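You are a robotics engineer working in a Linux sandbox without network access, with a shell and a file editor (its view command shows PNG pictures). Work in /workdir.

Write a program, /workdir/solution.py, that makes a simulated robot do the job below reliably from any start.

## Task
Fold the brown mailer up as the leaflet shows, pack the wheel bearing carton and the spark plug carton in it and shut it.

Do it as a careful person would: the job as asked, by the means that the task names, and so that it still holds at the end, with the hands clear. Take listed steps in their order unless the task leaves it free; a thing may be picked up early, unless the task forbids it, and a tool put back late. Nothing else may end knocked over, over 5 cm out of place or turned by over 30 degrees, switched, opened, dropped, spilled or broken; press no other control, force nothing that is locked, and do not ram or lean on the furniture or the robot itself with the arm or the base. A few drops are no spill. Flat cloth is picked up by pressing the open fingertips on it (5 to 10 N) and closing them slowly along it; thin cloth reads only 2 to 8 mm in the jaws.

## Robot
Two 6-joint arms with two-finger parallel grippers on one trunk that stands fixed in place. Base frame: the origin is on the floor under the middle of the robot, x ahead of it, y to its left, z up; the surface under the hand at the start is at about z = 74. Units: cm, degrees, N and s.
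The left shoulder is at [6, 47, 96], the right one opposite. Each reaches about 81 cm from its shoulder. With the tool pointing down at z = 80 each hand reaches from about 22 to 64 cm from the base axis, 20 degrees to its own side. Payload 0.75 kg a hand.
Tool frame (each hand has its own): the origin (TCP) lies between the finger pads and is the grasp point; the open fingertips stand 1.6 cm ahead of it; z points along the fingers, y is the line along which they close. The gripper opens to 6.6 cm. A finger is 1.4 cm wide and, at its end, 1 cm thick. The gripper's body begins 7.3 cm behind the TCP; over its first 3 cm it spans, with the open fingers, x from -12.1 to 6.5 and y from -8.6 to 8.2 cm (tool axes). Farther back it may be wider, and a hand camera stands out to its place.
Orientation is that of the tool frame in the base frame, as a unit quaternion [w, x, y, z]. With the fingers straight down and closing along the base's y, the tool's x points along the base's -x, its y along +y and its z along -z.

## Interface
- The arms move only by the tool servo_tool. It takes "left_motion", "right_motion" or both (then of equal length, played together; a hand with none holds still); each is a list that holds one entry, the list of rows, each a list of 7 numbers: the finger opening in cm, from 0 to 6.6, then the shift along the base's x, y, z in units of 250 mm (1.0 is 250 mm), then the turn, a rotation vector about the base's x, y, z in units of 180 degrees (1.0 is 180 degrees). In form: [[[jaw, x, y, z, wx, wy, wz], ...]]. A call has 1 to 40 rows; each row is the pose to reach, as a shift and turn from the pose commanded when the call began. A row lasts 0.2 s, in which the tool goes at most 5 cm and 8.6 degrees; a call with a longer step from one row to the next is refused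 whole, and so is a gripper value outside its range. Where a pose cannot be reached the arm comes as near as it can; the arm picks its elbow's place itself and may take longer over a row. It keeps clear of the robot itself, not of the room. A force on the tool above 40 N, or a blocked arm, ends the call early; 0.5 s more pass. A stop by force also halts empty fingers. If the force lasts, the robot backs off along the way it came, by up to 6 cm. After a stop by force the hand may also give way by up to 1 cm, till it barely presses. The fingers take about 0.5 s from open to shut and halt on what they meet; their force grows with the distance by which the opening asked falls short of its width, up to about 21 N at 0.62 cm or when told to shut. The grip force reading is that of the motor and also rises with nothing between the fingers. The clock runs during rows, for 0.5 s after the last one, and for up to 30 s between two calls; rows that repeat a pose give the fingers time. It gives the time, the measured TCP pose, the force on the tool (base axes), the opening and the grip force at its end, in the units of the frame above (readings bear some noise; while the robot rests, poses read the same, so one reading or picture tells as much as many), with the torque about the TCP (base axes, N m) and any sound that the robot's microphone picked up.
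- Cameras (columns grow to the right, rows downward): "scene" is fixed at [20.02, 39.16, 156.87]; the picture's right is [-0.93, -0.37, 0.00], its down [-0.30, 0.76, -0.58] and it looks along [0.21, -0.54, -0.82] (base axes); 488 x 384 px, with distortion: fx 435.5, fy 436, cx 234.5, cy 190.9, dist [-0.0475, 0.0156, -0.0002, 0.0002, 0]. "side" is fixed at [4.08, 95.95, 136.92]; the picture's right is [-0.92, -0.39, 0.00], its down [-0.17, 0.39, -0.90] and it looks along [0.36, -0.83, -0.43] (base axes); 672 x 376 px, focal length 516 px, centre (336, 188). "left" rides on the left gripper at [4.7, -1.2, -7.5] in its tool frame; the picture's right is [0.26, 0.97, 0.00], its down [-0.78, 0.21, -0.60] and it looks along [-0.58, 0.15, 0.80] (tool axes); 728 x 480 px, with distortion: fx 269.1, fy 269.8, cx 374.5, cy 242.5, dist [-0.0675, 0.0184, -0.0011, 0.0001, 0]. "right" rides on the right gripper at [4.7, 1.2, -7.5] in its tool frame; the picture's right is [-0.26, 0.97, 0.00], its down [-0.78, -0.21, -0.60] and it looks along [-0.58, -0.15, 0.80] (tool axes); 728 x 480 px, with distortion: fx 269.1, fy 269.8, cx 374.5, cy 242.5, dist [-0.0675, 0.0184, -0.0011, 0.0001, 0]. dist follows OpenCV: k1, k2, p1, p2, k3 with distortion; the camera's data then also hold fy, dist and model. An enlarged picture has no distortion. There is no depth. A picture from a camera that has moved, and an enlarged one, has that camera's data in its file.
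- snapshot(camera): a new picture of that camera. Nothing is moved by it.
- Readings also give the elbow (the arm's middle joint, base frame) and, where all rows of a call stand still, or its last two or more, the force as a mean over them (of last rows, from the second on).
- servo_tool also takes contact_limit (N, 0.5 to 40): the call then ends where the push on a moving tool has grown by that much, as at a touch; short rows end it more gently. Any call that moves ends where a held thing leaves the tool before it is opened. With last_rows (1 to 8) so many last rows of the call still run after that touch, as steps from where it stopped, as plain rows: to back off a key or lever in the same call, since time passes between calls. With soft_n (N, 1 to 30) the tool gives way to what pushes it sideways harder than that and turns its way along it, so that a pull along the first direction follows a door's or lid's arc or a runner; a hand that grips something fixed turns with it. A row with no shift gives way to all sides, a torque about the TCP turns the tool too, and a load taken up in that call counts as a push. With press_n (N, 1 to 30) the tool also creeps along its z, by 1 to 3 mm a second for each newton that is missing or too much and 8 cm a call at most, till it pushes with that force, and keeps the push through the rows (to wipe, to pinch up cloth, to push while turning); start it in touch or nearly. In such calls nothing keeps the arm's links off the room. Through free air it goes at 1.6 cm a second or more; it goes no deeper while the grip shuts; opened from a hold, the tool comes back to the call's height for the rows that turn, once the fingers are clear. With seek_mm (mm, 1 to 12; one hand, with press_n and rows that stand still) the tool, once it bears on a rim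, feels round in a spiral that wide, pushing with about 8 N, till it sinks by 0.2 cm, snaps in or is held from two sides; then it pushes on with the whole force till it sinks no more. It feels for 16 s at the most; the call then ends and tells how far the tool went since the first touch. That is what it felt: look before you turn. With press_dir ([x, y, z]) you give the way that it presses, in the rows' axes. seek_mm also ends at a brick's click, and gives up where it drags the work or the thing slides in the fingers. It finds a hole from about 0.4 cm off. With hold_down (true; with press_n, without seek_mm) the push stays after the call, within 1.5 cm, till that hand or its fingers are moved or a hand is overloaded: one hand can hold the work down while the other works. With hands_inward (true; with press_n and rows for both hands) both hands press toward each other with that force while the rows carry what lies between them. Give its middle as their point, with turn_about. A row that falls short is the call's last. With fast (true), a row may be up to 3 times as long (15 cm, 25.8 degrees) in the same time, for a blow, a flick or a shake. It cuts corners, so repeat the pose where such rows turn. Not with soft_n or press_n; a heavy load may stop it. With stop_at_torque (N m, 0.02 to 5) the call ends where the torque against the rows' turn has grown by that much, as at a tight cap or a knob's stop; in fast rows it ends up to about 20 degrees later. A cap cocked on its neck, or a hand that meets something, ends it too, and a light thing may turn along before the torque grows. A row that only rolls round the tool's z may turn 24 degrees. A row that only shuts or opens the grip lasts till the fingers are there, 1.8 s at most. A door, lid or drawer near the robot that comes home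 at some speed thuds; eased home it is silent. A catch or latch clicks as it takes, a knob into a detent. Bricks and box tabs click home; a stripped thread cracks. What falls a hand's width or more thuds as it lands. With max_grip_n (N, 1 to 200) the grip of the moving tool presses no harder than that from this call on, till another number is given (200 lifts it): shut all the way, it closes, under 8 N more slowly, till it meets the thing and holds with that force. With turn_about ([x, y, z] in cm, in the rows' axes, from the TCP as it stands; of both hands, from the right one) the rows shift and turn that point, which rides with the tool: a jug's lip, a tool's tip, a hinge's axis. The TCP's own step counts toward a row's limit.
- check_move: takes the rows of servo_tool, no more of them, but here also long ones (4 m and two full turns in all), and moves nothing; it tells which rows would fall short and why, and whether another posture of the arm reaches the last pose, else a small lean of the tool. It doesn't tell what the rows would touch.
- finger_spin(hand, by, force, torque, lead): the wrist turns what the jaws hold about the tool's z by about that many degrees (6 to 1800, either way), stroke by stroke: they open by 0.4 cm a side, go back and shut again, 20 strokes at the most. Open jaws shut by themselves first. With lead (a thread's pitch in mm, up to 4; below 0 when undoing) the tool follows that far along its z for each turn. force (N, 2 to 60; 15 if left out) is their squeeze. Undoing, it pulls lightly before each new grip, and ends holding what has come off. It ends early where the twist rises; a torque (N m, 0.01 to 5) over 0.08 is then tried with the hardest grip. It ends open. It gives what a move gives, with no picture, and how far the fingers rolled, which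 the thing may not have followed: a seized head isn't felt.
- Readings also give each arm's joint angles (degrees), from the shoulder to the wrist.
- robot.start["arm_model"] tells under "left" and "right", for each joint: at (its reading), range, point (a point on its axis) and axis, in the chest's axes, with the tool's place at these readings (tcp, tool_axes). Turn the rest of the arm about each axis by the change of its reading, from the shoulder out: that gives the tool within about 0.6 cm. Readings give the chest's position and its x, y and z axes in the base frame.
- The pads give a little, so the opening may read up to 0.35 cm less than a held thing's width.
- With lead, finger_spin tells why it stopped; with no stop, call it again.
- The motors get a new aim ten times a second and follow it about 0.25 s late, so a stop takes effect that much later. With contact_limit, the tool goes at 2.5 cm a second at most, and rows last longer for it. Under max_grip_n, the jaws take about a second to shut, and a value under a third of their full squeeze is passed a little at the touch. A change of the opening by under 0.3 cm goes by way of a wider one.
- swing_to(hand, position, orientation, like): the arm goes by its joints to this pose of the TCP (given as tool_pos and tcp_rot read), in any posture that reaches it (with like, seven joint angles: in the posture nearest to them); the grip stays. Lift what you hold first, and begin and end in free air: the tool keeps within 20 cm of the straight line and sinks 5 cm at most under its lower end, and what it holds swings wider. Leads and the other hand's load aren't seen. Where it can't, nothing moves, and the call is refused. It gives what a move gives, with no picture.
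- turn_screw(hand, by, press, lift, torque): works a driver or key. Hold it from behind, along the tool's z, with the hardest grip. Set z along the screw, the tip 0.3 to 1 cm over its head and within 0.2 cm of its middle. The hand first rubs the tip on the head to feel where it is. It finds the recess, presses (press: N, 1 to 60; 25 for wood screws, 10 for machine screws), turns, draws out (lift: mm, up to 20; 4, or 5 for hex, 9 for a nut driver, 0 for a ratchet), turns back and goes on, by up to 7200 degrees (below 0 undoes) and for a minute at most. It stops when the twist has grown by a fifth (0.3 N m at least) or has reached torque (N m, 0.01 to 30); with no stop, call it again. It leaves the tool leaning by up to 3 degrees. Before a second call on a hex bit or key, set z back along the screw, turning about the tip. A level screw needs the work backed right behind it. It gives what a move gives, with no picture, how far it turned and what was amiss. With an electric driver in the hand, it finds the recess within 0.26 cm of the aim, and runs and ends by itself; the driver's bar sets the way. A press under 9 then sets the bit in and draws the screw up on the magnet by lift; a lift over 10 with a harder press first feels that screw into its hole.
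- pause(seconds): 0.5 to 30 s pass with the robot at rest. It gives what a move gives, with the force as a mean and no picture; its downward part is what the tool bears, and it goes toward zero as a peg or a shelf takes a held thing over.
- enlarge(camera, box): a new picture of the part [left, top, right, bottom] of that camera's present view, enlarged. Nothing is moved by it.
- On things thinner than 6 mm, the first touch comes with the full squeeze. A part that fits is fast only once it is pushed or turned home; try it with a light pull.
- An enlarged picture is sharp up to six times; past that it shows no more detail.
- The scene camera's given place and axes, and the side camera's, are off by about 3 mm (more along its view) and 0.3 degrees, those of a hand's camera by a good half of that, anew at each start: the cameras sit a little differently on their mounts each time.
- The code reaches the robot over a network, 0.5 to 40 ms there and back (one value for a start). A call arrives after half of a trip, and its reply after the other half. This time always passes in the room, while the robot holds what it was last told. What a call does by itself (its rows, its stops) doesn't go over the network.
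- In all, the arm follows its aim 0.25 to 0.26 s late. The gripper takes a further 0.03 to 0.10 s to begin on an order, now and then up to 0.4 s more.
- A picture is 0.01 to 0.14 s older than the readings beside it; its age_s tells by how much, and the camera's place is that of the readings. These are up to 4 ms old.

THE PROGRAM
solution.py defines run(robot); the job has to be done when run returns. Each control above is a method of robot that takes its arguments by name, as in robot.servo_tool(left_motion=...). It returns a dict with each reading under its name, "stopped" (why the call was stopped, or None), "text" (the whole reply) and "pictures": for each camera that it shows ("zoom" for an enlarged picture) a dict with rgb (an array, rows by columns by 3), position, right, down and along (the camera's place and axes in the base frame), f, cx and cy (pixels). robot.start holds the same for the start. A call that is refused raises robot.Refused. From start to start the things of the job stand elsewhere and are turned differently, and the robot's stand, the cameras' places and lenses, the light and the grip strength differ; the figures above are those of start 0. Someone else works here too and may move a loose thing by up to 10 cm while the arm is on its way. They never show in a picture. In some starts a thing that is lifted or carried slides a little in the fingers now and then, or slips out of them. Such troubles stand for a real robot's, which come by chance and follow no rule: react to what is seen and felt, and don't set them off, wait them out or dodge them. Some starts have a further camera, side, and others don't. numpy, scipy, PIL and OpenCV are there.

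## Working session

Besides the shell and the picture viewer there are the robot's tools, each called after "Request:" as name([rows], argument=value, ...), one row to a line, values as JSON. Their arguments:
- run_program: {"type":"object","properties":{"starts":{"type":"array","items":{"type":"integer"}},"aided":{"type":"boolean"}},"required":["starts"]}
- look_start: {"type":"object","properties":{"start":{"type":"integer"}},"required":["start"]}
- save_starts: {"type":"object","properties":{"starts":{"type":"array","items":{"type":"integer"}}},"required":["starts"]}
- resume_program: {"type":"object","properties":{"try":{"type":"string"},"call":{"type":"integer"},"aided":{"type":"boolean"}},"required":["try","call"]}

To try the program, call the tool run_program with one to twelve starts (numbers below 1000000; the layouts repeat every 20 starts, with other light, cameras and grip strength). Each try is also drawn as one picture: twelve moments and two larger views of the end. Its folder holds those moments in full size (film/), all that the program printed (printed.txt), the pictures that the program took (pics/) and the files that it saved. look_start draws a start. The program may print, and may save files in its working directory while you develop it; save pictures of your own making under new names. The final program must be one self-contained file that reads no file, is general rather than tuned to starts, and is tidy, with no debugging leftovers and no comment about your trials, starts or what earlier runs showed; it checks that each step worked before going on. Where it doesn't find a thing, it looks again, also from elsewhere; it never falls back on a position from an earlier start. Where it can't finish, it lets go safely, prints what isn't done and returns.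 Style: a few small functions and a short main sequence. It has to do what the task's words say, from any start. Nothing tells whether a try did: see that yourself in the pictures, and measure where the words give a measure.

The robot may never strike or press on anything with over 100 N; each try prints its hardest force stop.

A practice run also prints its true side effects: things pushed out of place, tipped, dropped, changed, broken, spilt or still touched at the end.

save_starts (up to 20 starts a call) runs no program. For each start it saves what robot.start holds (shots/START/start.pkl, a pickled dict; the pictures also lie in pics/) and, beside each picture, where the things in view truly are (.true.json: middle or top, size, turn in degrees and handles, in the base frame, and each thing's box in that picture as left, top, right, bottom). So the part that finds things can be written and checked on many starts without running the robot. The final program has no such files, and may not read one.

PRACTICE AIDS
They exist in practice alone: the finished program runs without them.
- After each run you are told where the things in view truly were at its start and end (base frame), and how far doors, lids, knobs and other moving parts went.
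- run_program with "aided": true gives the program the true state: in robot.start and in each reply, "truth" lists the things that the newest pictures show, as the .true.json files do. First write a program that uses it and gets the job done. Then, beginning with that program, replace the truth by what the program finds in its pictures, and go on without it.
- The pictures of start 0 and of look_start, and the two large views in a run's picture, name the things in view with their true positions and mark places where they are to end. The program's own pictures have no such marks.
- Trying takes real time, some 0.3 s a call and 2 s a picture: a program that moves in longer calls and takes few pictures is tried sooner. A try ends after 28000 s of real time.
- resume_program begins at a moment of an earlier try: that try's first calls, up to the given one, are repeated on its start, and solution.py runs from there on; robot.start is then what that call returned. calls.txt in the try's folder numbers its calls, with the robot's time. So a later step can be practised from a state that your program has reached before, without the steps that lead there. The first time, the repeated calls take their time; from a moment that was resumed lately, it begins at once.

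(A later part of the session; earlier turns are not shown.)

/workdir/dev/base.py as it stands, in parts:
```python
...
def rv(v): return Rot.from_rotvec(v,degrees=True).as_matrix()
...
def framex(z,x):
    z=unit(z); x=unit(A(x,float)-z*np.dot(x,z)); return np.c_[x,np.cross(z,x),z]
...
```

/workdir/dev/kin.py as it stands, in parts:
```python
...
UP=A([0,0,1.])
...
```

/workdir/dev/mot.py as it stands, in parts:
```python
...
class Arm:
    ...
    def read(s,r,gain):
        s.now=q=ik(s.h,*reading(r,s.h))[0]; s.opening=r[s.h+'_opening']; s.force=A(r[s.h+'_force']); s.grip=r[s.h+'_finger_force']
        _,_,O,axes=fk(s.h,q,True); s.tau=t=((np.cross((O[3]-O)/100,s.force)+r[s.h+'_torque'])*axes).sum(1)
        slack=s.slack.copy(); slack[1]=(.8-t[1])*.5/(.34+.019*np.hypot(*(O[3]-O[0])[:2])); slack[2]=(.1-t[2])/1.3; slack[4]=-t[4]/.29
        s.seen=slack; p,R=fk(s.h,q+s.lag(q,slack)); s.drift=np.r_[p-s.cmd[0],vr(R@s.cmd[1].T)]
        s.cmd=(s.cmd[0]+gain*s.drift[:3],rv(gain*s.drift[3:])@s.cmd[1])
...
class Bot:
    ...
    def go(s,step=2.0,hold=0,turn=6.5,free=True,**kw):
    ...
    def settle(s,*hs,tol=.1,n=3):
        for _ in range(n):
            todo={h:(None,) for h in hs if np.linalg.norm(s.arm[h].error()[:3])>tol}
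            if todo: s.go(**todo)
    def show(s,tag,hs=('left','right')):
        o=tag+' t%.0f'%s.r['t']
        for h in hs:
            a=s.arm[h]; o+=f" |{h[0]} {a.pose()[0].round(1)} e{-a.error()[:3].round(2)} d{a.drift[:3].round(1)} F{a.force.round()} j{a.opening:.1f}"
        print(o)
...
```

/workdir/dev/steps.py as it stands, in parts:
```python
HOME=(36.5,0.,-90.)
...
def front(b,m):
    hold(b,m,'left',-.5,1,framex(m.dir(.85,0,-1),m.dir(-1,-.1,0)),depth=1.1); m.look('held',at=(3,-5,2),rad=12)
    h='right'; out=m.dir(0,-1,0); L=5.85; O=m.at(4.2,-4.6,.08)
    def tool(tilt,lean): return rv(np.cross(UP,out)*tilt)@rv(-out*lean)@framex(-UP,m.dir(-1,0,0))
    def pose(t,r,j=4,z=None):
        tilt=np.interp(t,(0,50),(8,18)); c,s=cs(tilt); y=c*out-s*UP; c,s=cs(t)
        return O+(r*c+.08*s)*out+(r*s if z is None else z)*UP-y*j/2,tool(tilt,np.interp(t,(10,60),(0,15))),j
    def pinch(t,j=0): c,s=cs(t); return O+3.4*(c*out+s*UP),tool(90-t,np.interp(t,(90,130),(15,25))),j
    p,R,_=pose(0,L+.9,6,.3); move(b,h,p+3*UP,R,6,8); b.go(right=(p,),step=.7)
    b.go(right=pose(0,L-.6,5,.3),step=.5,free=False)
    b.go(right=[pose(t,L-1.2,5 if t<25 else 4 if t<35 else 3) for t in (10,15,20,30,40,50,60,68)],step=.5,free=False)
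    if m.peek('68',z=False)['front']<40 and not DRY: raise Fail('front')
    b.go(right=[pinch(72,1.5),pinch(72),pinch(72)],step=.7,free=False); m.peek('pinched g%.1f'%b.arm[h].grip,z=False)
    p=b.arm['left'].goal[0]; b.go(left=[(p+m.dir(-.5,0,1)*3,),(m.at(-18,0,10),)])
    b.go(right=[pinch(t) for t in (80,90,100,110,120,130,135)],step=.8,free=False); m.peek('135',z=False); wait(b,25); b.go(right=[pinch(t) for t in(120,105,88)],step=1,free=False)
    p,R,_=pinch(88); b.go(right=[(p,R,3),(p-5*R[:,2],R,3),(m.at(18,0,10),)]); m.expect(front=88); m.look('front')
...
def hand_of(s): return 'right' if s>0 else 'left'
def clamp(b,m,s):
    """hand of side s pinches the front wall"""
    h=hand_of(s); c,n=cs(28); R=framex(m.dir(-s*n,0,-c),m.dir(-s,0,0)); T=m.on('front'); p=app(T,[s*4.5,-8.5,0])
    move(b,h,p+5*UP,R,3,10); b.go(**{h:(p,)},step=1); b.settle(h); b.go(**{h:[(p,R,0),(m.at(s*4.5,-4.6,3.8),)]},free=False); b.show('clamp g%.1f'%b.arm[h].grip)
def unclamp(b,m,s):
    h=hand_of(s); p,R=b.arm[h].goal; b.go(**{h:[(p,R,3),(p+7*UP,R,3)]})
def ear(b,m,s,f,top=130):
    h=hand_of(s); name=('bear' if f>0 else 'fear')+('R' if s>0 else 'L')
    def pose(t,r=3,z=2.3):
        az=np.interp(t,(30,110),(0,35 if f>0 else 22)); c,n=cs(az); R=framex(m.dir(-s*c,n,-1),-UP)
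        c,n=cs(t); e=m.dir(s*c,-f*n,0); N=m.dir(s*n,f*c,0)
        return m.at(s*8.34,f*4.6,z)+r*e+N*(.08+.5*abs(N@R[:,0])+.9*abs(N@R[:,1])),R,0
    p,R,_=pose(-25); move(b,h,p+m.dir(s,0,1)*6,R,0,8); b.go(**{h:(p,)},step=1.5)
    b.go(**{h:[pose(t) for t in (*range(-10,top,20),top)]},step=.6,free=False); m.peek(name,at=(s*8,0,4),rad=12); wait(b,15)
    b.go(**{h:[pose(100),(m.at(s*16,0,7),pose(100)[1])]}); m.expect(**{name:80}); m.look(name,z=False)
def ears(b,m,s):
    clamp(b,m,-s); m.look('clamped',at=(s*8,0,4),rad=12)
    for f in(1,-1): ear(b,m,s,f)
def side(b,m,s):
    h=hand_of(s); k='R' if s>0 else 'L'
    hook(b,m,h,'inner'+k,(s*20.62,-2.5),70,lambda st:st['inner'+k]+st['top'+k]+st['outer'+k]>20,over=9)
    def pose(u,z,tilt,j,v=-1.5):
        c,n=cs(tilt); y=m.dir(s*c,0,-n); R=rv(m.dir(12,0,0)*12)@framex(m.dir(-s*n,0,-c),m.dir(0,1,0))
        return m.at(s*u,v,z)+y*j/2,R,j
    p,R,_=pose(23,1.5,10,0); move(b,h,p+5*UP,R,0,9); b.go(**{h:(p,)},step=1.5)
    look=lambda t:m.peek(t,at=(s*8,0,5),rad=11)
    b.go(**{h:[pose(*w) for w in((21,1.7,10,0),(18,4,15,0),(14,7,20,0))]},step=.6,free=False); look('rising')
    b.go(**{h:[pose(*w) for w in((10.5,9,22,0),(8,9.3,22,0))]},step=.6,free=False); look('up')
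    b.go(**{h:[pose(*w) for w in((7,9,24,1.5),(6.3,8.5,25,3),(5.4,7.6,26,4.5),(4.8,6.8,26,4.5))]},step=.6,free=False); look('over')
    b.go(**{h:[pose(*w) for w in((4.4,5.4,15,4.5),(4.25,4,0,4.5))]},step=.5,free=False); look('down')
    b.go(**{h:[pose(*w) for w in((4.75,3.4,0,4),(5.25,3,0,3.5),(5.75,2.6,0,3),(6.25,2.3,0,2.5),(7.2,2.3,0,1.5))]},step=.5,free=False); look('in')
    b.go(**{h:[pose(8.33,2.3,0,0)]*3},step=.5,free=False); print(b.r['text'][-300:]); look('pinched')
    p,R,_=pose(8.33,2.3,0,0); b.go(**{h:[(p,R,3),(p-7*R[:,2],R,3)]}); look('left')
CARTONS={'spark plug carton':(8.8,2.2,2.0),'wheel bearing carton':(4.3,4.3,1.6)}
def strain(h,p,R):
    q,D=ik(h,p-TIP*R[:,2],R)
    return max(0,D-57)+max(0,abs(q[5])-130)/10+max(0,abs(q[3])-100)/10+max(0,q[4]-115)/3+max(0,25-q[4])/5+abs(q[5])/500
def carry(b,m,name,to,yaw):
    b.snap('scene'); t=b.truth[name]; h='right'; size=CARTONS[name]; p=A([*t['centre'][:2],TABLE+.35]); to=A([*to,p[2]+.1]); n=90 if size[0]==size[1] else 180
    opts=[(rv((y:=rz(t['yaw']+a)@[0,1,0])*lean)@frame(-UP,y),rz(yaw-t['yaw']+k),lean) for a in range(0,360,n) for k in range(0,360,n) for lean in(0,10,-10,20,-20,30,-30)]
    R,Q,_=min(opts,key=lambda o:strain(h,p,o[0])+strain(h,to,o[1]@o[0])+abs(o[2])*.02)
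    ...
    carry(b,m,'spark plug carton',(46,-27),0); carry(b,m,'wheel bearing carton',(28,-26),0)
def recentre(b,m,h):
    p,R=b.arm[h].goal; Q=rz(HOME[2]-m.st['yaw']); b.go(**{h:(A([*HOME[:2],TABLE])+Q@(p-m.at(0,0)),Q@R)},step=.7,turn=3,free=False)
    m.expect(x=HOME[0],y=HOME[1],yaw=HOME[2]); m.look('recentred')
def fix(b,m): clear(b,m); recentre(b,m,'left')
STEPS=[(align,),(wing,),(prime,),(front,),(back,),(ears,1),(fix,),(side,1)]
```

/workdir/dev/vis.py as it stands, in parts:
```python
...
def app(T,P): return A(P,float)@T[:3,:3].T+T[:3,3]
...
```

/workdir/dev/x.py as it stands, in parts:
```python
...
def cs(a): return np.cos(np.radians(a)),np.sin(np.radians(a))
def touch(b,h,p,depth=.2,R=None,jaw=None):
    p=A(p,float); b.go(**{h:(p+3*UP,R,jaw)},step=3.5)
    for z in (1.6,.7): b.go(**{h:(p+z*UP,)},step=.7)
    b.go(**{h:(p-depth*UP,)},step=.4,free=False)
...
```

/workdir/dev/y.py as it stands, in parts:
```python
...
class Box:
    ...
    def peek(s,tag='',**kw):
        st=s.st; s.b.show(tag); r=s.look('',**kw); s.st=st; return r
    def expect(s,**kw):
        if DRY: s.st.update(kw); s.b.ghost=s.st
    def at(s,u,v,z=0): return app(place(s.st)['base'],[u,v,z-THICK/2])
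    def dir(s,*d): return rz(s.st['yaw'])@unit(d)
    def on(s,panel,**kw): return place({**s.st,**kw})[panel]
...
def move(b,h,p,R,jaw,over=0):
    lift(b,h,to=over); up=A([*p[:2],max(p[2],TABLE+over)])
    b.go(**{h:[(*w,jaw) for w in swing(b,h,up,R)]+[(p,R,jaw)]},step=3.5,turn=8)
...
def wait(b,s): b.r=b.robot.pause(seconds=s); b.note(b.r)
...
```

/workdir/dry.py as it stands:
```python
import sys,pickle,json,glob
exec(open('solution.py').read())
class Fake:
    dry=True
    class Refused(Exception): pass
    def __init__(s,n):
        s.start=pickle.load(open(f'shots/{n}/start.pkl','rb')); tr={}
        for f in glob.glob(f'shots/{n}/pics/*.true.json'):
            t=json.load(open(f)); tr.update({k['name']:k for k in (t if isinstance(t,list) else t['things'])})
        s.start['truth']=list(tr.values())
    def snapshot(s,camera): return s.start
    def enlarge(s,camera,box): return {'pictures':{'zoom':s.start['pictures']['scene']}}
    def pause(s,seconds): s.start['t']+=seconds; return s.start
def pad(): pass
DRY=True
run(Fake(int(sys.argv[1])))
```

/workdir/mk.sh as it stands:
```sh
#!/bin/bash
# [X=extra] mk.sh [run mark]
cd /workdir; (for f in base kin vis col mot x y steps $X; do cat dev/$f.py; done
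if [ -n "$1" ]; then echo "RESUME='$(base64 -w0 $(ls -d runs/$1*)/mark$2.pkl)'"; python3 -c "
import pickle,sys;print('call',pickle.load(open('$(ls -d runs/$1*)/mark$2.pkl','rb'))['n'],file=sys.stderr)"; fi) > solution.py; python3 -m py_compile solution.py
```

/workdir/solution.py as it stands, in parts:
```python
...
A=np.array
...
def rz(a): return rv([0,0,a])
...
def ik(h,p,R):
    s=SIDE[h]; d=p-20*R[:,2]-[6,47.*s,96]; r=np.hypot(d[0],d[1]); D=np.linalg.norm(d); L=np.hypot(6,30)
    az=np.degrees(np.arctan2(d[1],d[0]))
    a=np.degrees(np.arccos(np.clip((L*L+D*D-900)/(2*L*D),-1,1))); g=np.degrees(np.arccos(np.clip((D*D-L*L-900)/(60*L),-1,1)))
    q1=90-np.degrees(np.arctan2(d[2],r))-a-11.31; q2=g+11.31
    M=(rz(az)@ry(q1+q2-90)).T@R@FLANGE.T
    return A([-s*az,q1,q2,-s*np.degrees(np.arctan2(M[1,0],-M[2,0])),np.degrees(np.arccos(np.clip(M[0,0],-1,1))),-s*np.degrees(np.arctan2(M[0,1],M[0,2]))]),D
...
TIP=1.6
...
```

View /workdir/pics/m.png

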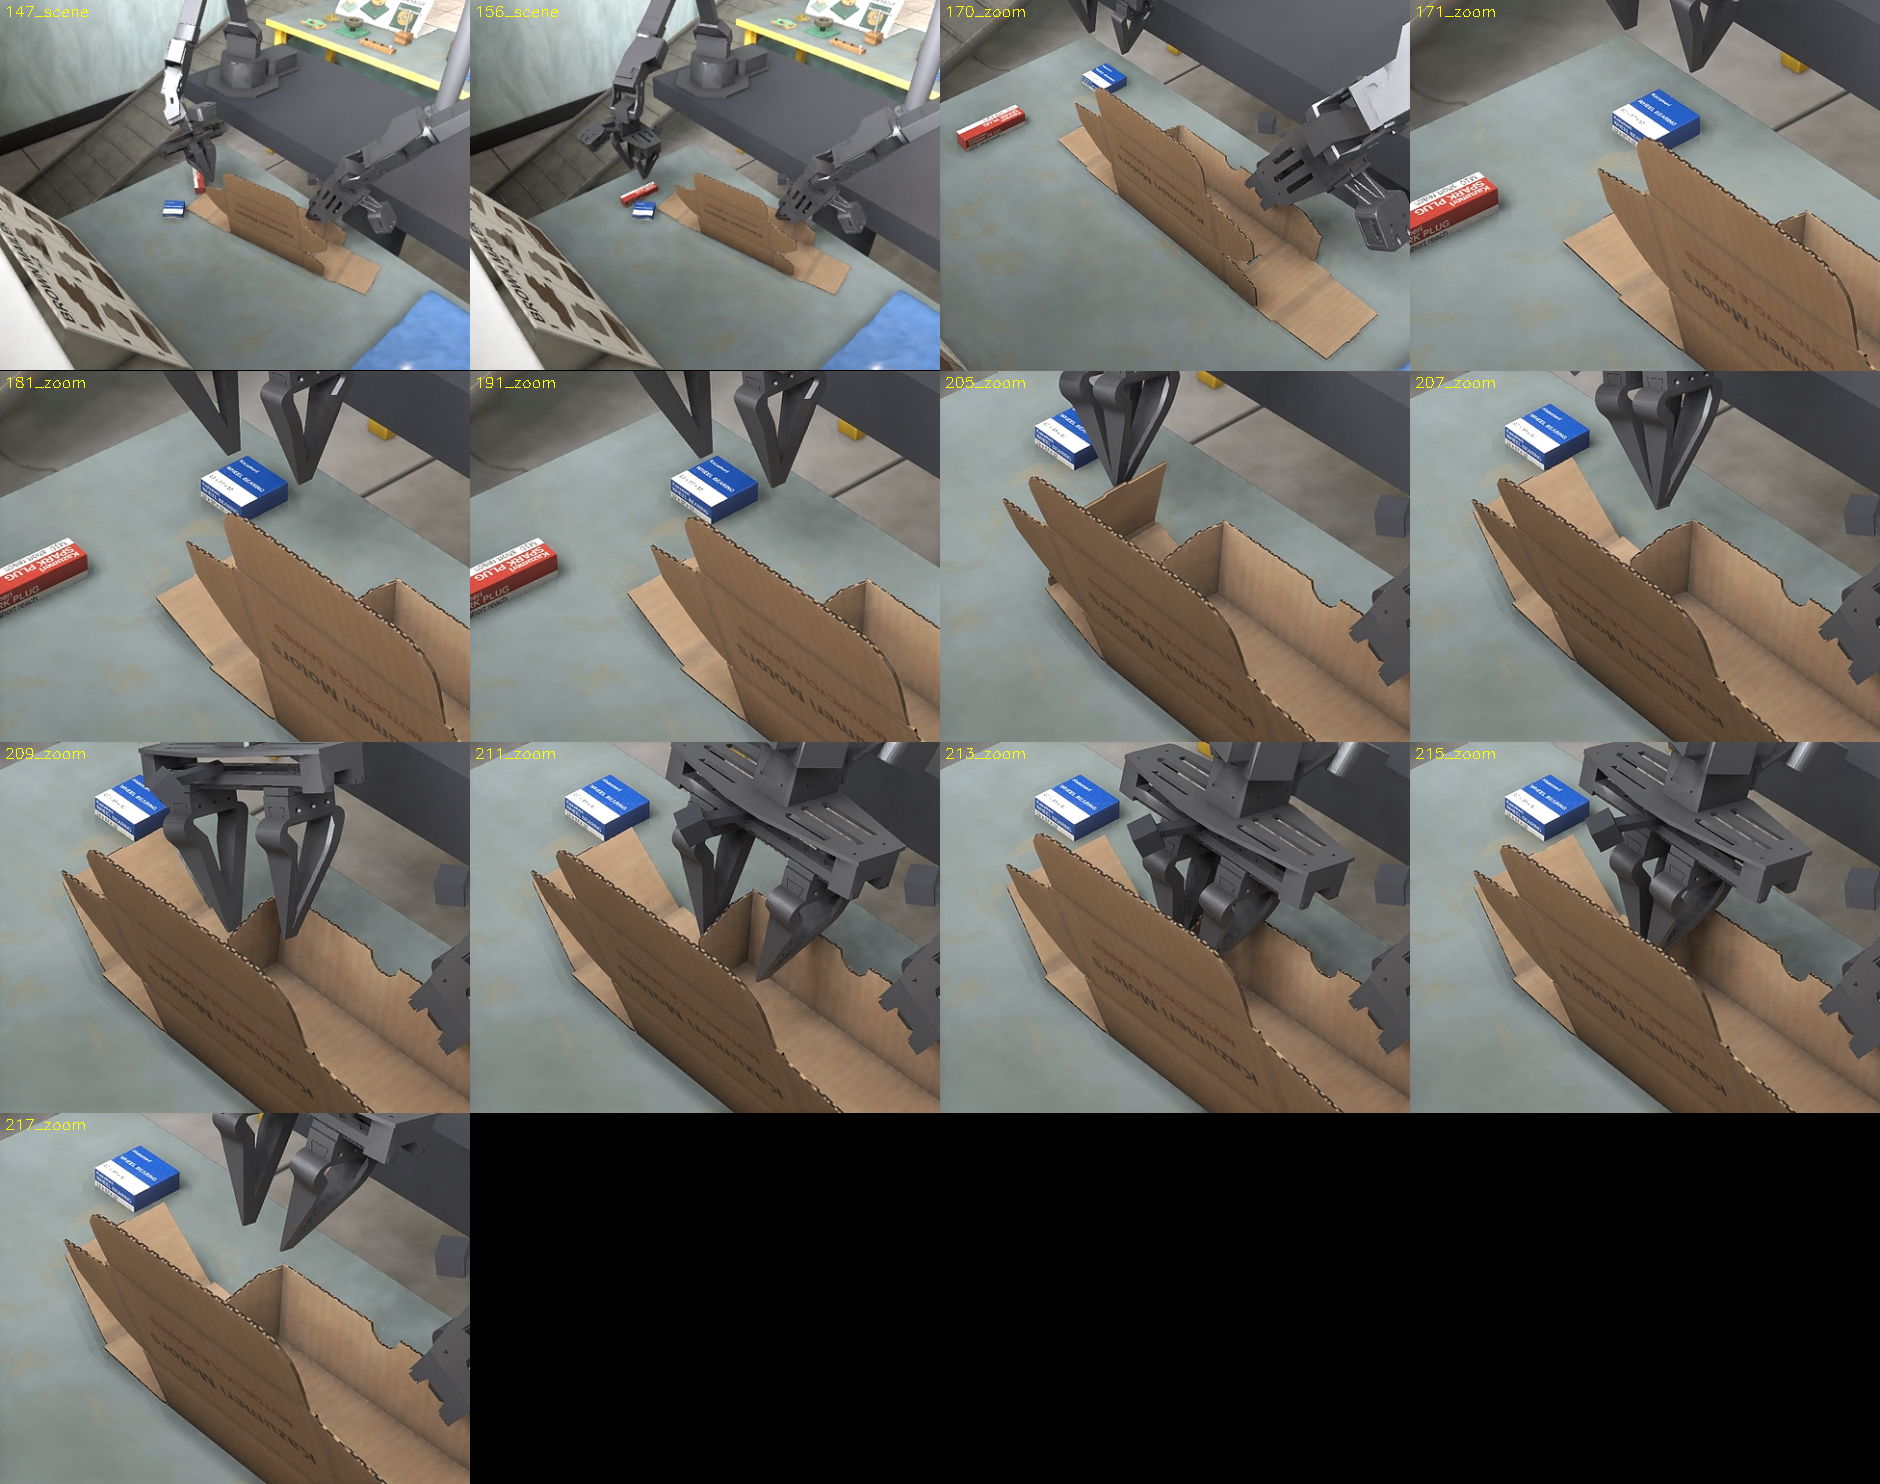

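```bash
cd /workdir && python3 - <<'E'
s=open('dev/steps.py').read()
i=s.index('def clamp(b,m,s):'); j=s.index('CARTONS=')
s=s[:i]+'''def clamp(b,m,s):
    """hand of side s pinches the front wall"""
    h=hand_of(s); c,n=cs(28); Q=rv(m.dir(1,0,0)*4); R=Q@framex(m.dir(-s*n,0,-c),m.dir(-s,0,0)); p=app(m.on('front'),[s*4.5,-8.5,0])
    move(b,h,p+5*UP,R,3,10); b.go(**{h:(p,)},step=1); b.settle(h); b.go(**{h:[(p,R,0),(app(m.on('front',front=86),[s*4.5,-8.5,0]),)]},free=False); m.look('clamp g%.1f'%b.arm[h].grip,False)
    p,R=b.arm[h].goal
    if abs(HOME[2]-m.st['yaw'])>3 or np.hypot(m.st['x']-HOME[0],m.st['y']-HOME[1])>1: recentre(b,m,h)
    b.go(**{h:(b.arm[h].goal[0]-.7*UP,)},step=.5,free=False); b.show('pressed',[h])
def unclamp(b,m,s):
    h=hand_of(s); p,R=b.arm[h].goal; p=p+.5*UP; b.go(**{h:(p,)},step=.5,free=False); b.go(**{h:[(p,R,3),(p+7*UP,R,3),(m.at(s*16,-4,12),)]})
def ear(b,m,s,f,top=150):
    h=hand_of(s); name=('bear' if f>0 else 'fear')+('R' if s>0 else 'L')
    def pose(t,r=3,z=2.3):
        az=np.interp(t,(30,110),(0,35 if f>0 else 22)); c,n=cs(az); R=framex(m.dir(-s*c,n,-1),-UP)
        c,n=cs(t); e=m.dir(s*c,-f*n,0); N=m.dir(s*n,f*c,0)
        return m.at(s*8.34,f*4.6,z)+r*e+N*(.08+.5*abs(N@R[:,0])+.9*abs(N@R[:,1])),R,0
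    p,R,_=pose(-25); move(b,h,p+m.dir(s,0,1)*6,R,0,8); b.go(**{h:(p,)},step=1.5)
    b.go(**{h:[pose(t) for t in (*range(-10,top,20),top)]},step=.6,free=False); m.peek(name,at=(s*8,0,4),rad=12); wait(b,15)
    b.go(**{h:[pose(120),pose(85),(m.at(s*16,0,7),pose(100)[1])]}); m.expect(**{name:88}); m.look(name,z=False)
def ears(b,m,s):
    clamp(b,m,-s); m.look('clamped',at=(s*8,0,4),rad=12)
    for f in(1,-1): ear(b,m,s,f)
def raise_side(b,m,s):
    h=hand_of(s); k='R' if s>0 else 'L'; out=m.dir(s,0,0); O=m.at(s*8.58,-2.6); R0=framex(-UP,m.dir(0,1,0)); j=6
    def pose(t,r,tilt,j=j,dz=0):
        R=rv(np.cross(UP,out)*tilt)@R0; c,n=cs(tilt); y=c*out-n*UP; c,n=cs(t)
        return O+r*c*out+(r*n+dz)*UP-y*j/2,R,j
    p,R,_=pose(0,12.8,3,6.6); move(b,h,p+3*UP,R,6.6,9); touch(b,h,p,.15,R,6.6)
    b.go(**{h:[pose(0,11.15,3,5,-.15)]*2},step=.5,free=False)
    b.go(**{h:[pose(*w) for w in((1,11.15,4,5),(3,11.15,6,5),(7,11.1,10,5),(15,10.8,20),(25,10.2,28),(35,9.5,30))]},step=.5,free=False); m.peek('35',at=(s*10,0,4),rad=12)
    b.go(**{h:[pose(*w) for w in((50,8.5,30),(65,8,28),(80,7.7,25),(95,7.7,22))]},step=.6,free=False); m.peek('95',at=(s*10,0,4),rad=12); wait(b,10)
    b.go(**{h:[pose(*w) for w in((75,8,25),(50,9,25),(40,13.5,15),(45,18,10))]}); m.expect(**{'outer'+k:50,'top'+k:20,'inner'+k:10}); m.look('raised',at=(s*10,0,4),rad=12)
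def roll_side(b,m,s):
    h=hand_of(s); k='R' if s>0 else 'L'
    def pose(u,z,tilt,j,v=-1.5):
        c,n=cs(tilt); y=m.dir(s*c,0,-n); R=rv(m.dir(12,0,0)*12)@framex(m.dir(-s*n,0,-c),m.dir(0,1,0))
        return m.at(s*u,v,z)+y*j/2,R,j
    p,R,_=pose(19,6,30,0); move(b,h,p+m.dir(s,0,1)*4,R,0,12); b.go(**{h:(p,)},step=1.5)
    look=lambda t:m.peek(t,at=(s*8,0,5),rad=11)
    b.go(**{h:[pose(*w) for w in((15,6,30,0),(11.5,7.7,28,0),(8.5,8.5,24,0))]},step=.6,free=False); look('up')
    b.go(**{h:[pose(*w) for w in((7,8.7,24,1.5),(6.3,8.4,25,3),(5.4,7.6,26,4.5),(4.8,6.8,26,4.5))]},step=.6,free=False); look('over')
    b.go(**{h:[pose(*w) for w in((4.4,5.4,15,4.5),(4.25,4,0,4.5))]},step=.5,free=False); look('down')
    b.go(**{h:[pose(*w) for w in((4.75,3.4,0,4),(5.25,3,0,3.5),(5.75,2.6,0,3),(6.25,2.3,0,2.5),(7.2,2.3,0,1.5))]},step=.5,free=False); print(sound(b)); look('in')
    b.go(**{h:[pose(8.33,2.3,0,0)]*3},step=.5,free=False); print(sound(b)); look('pinched')
    p,R,_=pose(8.33,2.3,0,0); b.go(**{h:[(p,R,3),(p-7*R[:,2],R,3)]}); m.expect(**{n+k:90 for n in('outer','top','inner')}); m.look('left',at=(s*8,0,5),rad=11)
def sound(b): return [l for l in b.r['text'].split('\\n') if 'sound' in l or 'click' in l or 'heard' in l]
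'''+s[j:]
i=s.index('def fix(b,m)')
s=s[:i]+"STEPS=[(clear,),(align,),(wing,),(prime,),(front,),(back,),(ears,-1),(unclamp,1),(ears,1),(raise_side,1),(roll_side,1)]\n"
s=s.replace("(80,90,100,110,120,130,135)],step=.8,free=False); m.peek('135',z=False); wait(b,25); b.go(right=[pinch(t) for t in(120,105,88)]","(80,90,100,110,120,130,141)],step=.8,free=False); m.peek('135',z=False); wait(b,25); b.go(right=[pinch(t) for t in(130,120,105,88)]")
open('dev/steps.py','w').write(s)
E
./mk.sh && python3 dry.py 18 | grep -B1 -A2 '!!\|REACH\|Error' | cut -c1-100; python3 -c "
import pickle
print([ (n,'side' in pickle.load(open(f'shots/{n}/start.pkl','rb'))['pictures']) for n in range(20)])"
```

```text
held
   !! {'rplat': 0.7}
68 t90 |l [37.5  0.5 73.5] e[-0.  0.  0.] d[-0.1  0.1  1.3] F[-0.  0. -0.] j0.0 |r [31.5 -4.2 78.9] 

--

   !! {'rtable': 0.4}
135 t97 |l [36.5 18.  84. ] e[-0.  0.  0.] d[-0.1  0.1  1.3] F[-0.  0. -0.] j0.0 |r [34.5 -4.2 76.2]

--

   !! {'llid': 0.8}
top t152 |l [31.5 24.  86. ] e[-0.  0.  0.] d[-0.1  0.1  1.3] F[-0.  0. -0.] j0.0 |r [ 33.8 -10.2  8

--
clamped
   !! {'lshirt': -0.2}
   !! {'lshirt': -0.5, 'lJ5': 1.0}
bearL t197 |l [38.9  6.1 76.3] e[-0.  0.  0.] d[-0.1  0.1  1.3] F[-0.  0. -0.] j0.0 |r [31.6 -4.5 77

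   !! {'lshirt': 0.2, 'lJ5': 1.0}
bearL
   !! {'lshirt': -0.2}
   !! {'lshirt': -0.5}
fearL t222 |l [34.3  6.3 76.3] e[-0.  0.  0.] d[-0.1  0.1  1.3] F[-0.  0. -0.] j0.0 |r [31.6 -4.5 77

   !! {'lshirt': 0.0}
fearL
===== unclamp [1]
--
clamped
   !! {'rJ5': 1.0}
bearR t266 |l [31.6  4.5 77.3] e[-0.  0.  0.] d[-0.1  0.1  1.3] F[-0.  0. -0.] j0.0 |r [38.9 -6.1 76

   !! {'rJ5': 1.0}
bearR
fearR t291 |l [31.6  4.5 77.3] e[-0.  0.  0.] d[-0.1  0.1  1.3] F[-0.  0. -0.] j0.0 |r [34.3 -6.3 76
--
===== raise_side [1]
   !! {'rJ7': -0.9}
35 t322 |l [31.6  4.5 77.3] e[-0.  0.  0.] d[-0.1  0.1  1.3] F[-0.  0. -0.] j0.0 |r [ 33.9 -13.8  80

   !! {'rJ7': -1.2}
95 t326 |l [31.6  4.5 77.3] e[-0.  0.  0.] d[-0.1  0.1  1.3] F[-0.  0. -0.] j0.0 |r [33.9 -5.1 82.8]

--
===== roll_side [1]
   !! {'rJ7': -1.1}
up t355 |l [31.6  4.5 77.3] e[-0.  0.  0.] d[-0.1  0.1  1.3] F[-0.  0. -0.] j0.0 |r [35.  -8.5 82.5]

--

   !! {'rinnerR': 0.7}
[]
in t360 |l [31.6  4.5 77.3] e[-0.  0.  0.] d[-0.1  0.1  1.3] F[-0.  0. -0.] j0.0 |r [35.  -8.  76.3]

   !! {'rinnerR': 0.7}
[]
pinched t362 |l [31.6  4.5 77.3] e[-0.  0.  0.] d[-0.1  0.1  1.3] F[-0.  0. -0.] j0.0 |r [35.  -8.3 

   !! {'rinnerR': 0.7}
left
[(0, True), (1, True), (2, True), (3, True), (4, True), (5, True), (6, True), (7, True), (8, True), (9, True), (10, True), (11, True), (12, True), (13, True), (14, True), (15, True), (16, True), (17, True), (18, True), (19, True)]
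```

```bash
cd /workdir && cat > t.py <<'E'
exec(open('solution.py').read())
for home in ((36.5,0,-90),(40,0,-90),(36.5,6,-90),(40,6,-90),(38,3,-75),(38,3,-105),(38,3,-120)):
    print(home)
    for xs in (1,-1):
      o=[]
      for u,z,tilt in ((18,0,3),(14,6,30),(6,9,25),(7,3,0)):
        Q=rz(home[2]); p=A([*home[:2],74])+Q@[u,-2,z]; c,n=cs(tilt); R=Q@framex([-n,0,-c],[0,xs,0])
        q,D=ik('right',p-TIP*R[:,2],R); o.append(f'{q[3:].round()} {D:.0f}')
      print('  ',xs,*o)
E
python3 t.py
```

```text
(36.5, 0, -90)
   1 [   3.   38. -138.] 40 [ 51.  31. 176.] 36 [  27.   38. -151.] 43 [   0.   57. -125.] 49
   -1 [ 3. 38. 42.] 40 [51. 31. -4.] 36 [27. 38. 29.] 43 [ 0. 57. 55.] 49
(40, 0, -90)
   1 [   3.   41. -141.] 42 [ 47.  34. 178.] 39 [  27.   42. -153.] 46 [   0.   60. -129.] 51
   -1 [ 3. 41. 39.] 42 [47. 34. -2.] 39 [27. 42. 27.] 46 [ 0. 60. 51.] 51
(36.5, 6, -90)
   1 [   3.   44. -132.] 44 [  45.   30. -172.] 40 [  23.   41. -142.] 48 [   0.   66. -122.] 54
   -1 [ 3. 44. 48.] 44 [45. 30.  8.] 40 [23. 41. 38.] 48 [ 0. 66. 58.] 54
(40, 6, -90)
   1 [   3.   47. -135.] 47 [  42.   34. -171.] 43 [  22.   45. -144.] 50 [   0.   70. -125.] 56
   -1 [ 3. 47. 45.] 47 [42. 34.  9.] 43 [22. 45. 36.] 50 [ 0. 70. 55.] 56
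(38, 3, -75)
   1 [   4.   48. -156.] 47 [ 40.  47. 173.] 45 [  28.   51. -165.] 49 [   0.   64. -142.] 53
   -1 [ 4. 48. 24.] 47 [40. 47. -7.] 45 [28. 51. 15.] 49 [ 0. 64. 38.] 53
(38, 3, -105)
   1 [   2.   38. -115.] 41 [  47.   18. -159.] 36 [  16.   33. -123.] 45 [   0.   62. -108.] 52
   -1 [ 2. 38. 65.] 41 [47. 18. 21.] 36 [16. 33. 57.] 45 [ 0. 62. 72.] 52
(38, 3, -120)
   1 [  0.  37. -91.] 40 [  4.   9. -95.] 35 [  1.  30. -92.] 45 [  0.  62. -91.] 52
   -1 [ 0. 37. 89.] 40 [ 4.  9. 85.] 35 [ 1. 30. 88.] 45 [ 0. 62. 89.] 52
```

```bash
cd /workdir && python3 - <<'E'
s=open('dev/steps.py').read()
s=s.replace("""    p,R=b.arm[h].goal
    if abs(HOME[2]-m.st['yaw'])>3 or np.hypot(m.st['x']-HOME[0],m.st['y']-HOME[1])>1: recentre(b,m,h)
""","""    home=(37.5,-3.,-90.) if s>0 else (37.5,1.,-90.)
    if abs(home[2]-m.st['yaw'])>3 or np.hypot(m.st['x']-home[0],m.st['y']-home[1])>1: recentre(b,m,h,home)
""").replace("def recentre(b,m,h):","def recentre(b,m,h,HOME):")
s=s.replace("(15,10.8,20),(25,10.2,28),(35,9.5,30)","(15,10.8,15),(25,10.2,18),(35,9.5,18)").replace("((50,8.5,30),(65,8,28),(80,7.7,25),(95,7.7,22))","((50,8.5,20),(65,8,22),(80,7.7,22),(95,7.7,22))").replace("((75,8,25),(50,9,25),(40,13.5,15),(45,18,10))","((75,8,22),(50,9,20),(40,13.5,10),(45,18,5))")
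s=s.replace("pose(19,6,30,0)","pose(19,6,15,0)").replace("((15,6,30,0),(11.5,7.7,28,0),(8.5,8.5,24,0))","((15,6,17,0),(11.5,7.7,20,0),(8.5,8.5,22,0))")
s=s.replace("np.interp(t,(90,130),(15,25))","np.interp(t,(90,140),(15,28))")
open('dev/steps.py','w').write(s)
E
./mk.sh && python3 dry.py 18 | grep -A1 '!!\|REACH\|Error' | cut -c1-100
```

```text
   !! {'rplat': 0.7}
68 t90 |l [37.5  0.5 73.5] e[-0.  0.  0.] d[-0.1  0.1  1.3] F[-0.  0. -0.] j0.0 |r [31.5 -4.2 78.9] 
--
   !! {'rtable': 0.2, 'rbearR': 0.9}
135 t97 |l [36.5 18.  84. ] e[-0.  0.  0.] d[-0.1  0.1  1.3] F[-0.  0. -0.] j0.0 |r [34.5 -4.2 76.2]
--
   !! {'llid': 0.8}
top t152 |l [31.5 24.  86. ] e[-0.  0.  0.] d[-0.1  0.1  1.3] F[-0.  0. -0.] j0.0 |r [ 33.8 -10.2  8
--
   !! {'lJ6lo': 0.9, 'lJ5': 0.9}
bearL t198 |l [39.9  3.1 76.3] e[-0.  0.  0.] d[-0.1  0.1  1.3] F[-0.  0. -0.] j0.0 |r [32.6 -7.5 77
--
   !! {'lJ5': 0.9}
bearL
--
   !! {'rinnerR': 0.7}
[]
--
   !! {'rinnerR': 0.7}
[]
--
   !! {'rinnerR': 0.7}
left
```

Request:
run_program(starts=[18], aided=true)

```text
start 18: the program ran to its end; ended at 437 s after 189 calls; force stops 1, the hardest at 40 N; side effects: mailer front is still touched; picture: runs/036_start18/film.png
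truly, at the start (base frame, cm): brown mailer middle [33.3, -0.6, 74.1], turned -94.0 degrees; wheel bearing carton middle [47.2, -22.3, 74.8], turned 144.0 degrees; brown mailer inside top [33.7, -0.6, 74.2], turned -94.0 degrees; spark plug carton middle [37.2, -27.0, 75.0], turned 60.0 degrees; brown mailer back wall middle [40.8, -1.1, 74.1], turned to -0.0 degrees (shut 90.0, open 0.0); brown mailer left outer wall middle [34.0, 10.9, 74.1], turned to -0.0 degrees (shut 90.0, open 0.0); brown mailer left back ear middle [41.3, 9.2, 74.1], turned to 0.0 degrees (shut 90.0, open 0.0); brown mailer right inner wall middle [32.1, -18.4, 74.1], turned to -0.0 degrees (shut 90.0, open 0.0); brown mailer front wall middle [25.8, -0.1, 74.1], turned to 0.0 degrees (shut 90.0, open 0.0); brown mailer left wall top middle [34.2, 14.1, 74.1], turned to -0.0 degrees (shut 90.0, open 0.0); brown mailer left front ear middle [26.6, 10.2, 74.1], turned to -0.0 degrees (shut 90.0, open 0.0); brown mailer right wall top middle [32.3, -15.3, 74.1], turned to -0.0 degrees (shut 90.0, open 0.0); brown mailer right lid wing middle [47.6, -11.5, 74.1], turned to 0.0 degrees (shut 90.0, open 0.0); brown mailer left inner wall middle [34.4, 17.2, 74.1], turned to -0.0 degrees (shut 90.0, open 0.0); brown mailer lid middle [48.2, -1.6, 74.1], turned to -0.0 degrees (shut 90.0, open 0.0); brown mailer right back ear middle [39.9, -11.4, 74.1], turned to 0.0 degrees (shut 90.0, open 0.0)
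truly, at the end (base frame, cm): brown mailer middle [38.2, 0.9, 74.1], turned -89.0 degrees; wheel bearing carton middle [47.3, -21.6, 74.8], turned 142.0 degrees; brown mailer inside top [38.6, 0.9, 74.2], turned -89.0 degrees; spark plug carton middle [45.8, -27.2, 75.0], turned 0.0 degrees; brown mailer left front ear middle [35.2, 9.2, 77.0], turned to 91.8 degrees (shut 90.0, open 0.0); brown mailer front wall middle [33.3, 0.8, 77.0], turned to 85.2 degrees (shut 90.0, open 0.0); brown mailer right front ear middle [35.5, -7.5, 77.0], turned to 89.4 degrees (shut 90.0, open 0.0); brown mailer left back ear middle [41.7, 9.5, 77.4], turned to 84.7 degrees (shut 90.0, open 0.0); brown mailer left outer wall middle [38.0, 12.5, 74.1], turned to 0.1 degrees (shut 90.0, open 0.0); brown mailer right back ear middle [42.0, -7.8, 77.3], turned to 76.3 degrees (shut 90.0, open 0.0); brown mailer right lid wing middle [46.0, -8.9, 84.1], turned to 7.1 degrees (shut 90.0, open 0.0); brown mailer right outer wall middle [38.4, -10.6, 74.1], turned to 0.1 degrees (shut 90.0, open 0.0); brown mailer left wall top middle [37.9, 15.6, 74.1], turned to 0.3 degrees (shut 90.0, open 0.0); brown mailer back wall middle [43.7, 1.0, 76.9], turned to 71.2 degrees (shut 90.0, open 0.0); brown mailer right wall top middle [38.4, -13.8, 74.1], turned to 0.6 degrees (shut 90.0, open 0.0); brown mailer lid middle [46.1, 1.1, 84.0], turned to 0.3 degrees (shut 90.0, open 0.0)
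truly, parts that move: brown mailer back wall turns from 90 (shut) to 0 (open) degrees: -0 at the start, -0.4 to 132.2 on the way, 71.2 at the end; brown mailer left outer wall turns from 90 (shut) to 0 (open) degrees: -0 at the start, -1.1 to 2.2 on the way, 0.1 at the end; brown mailer left back ear turns from 90 (shut) to 0 (open) degrees: 0 at the start, 0 to 142.2 on the way, 84.7 at the end; brown mailer right inner wall turns from 90 (shut) to 0 (open) degrees: -0 at the start, -0.1 to 0.6 on the way, 0.6 at the end; brown mailer front wall turns from 90 (shut) to 0 (open) degrees: 0 at the start, 0 to 141.6 on the way, 85.2 at the end; brown mailer left wall top turns from 90 (shut) to 0 (open) degrees: -0 at the start, -0 to 1.1 on the way, 0.3 at the end; brown mailer left front ear turns from 90 (shut) to 0 (open) degrees: -0 at the start, -4 to 154.3 on the way, 91.8 at the end; brown mailer right wall top turns from 90 (shut) to 0 (open) degrees: -0 at the start, -0 to 1.3 on the way, 0.6 at the end
1, 'fearL': 91.8, 'bearL': 84.7, 'wingL': 1.0, 'x': 38.2, 'y': 0.9, 'yaw': -89.0}
MARK 10 call 189
```

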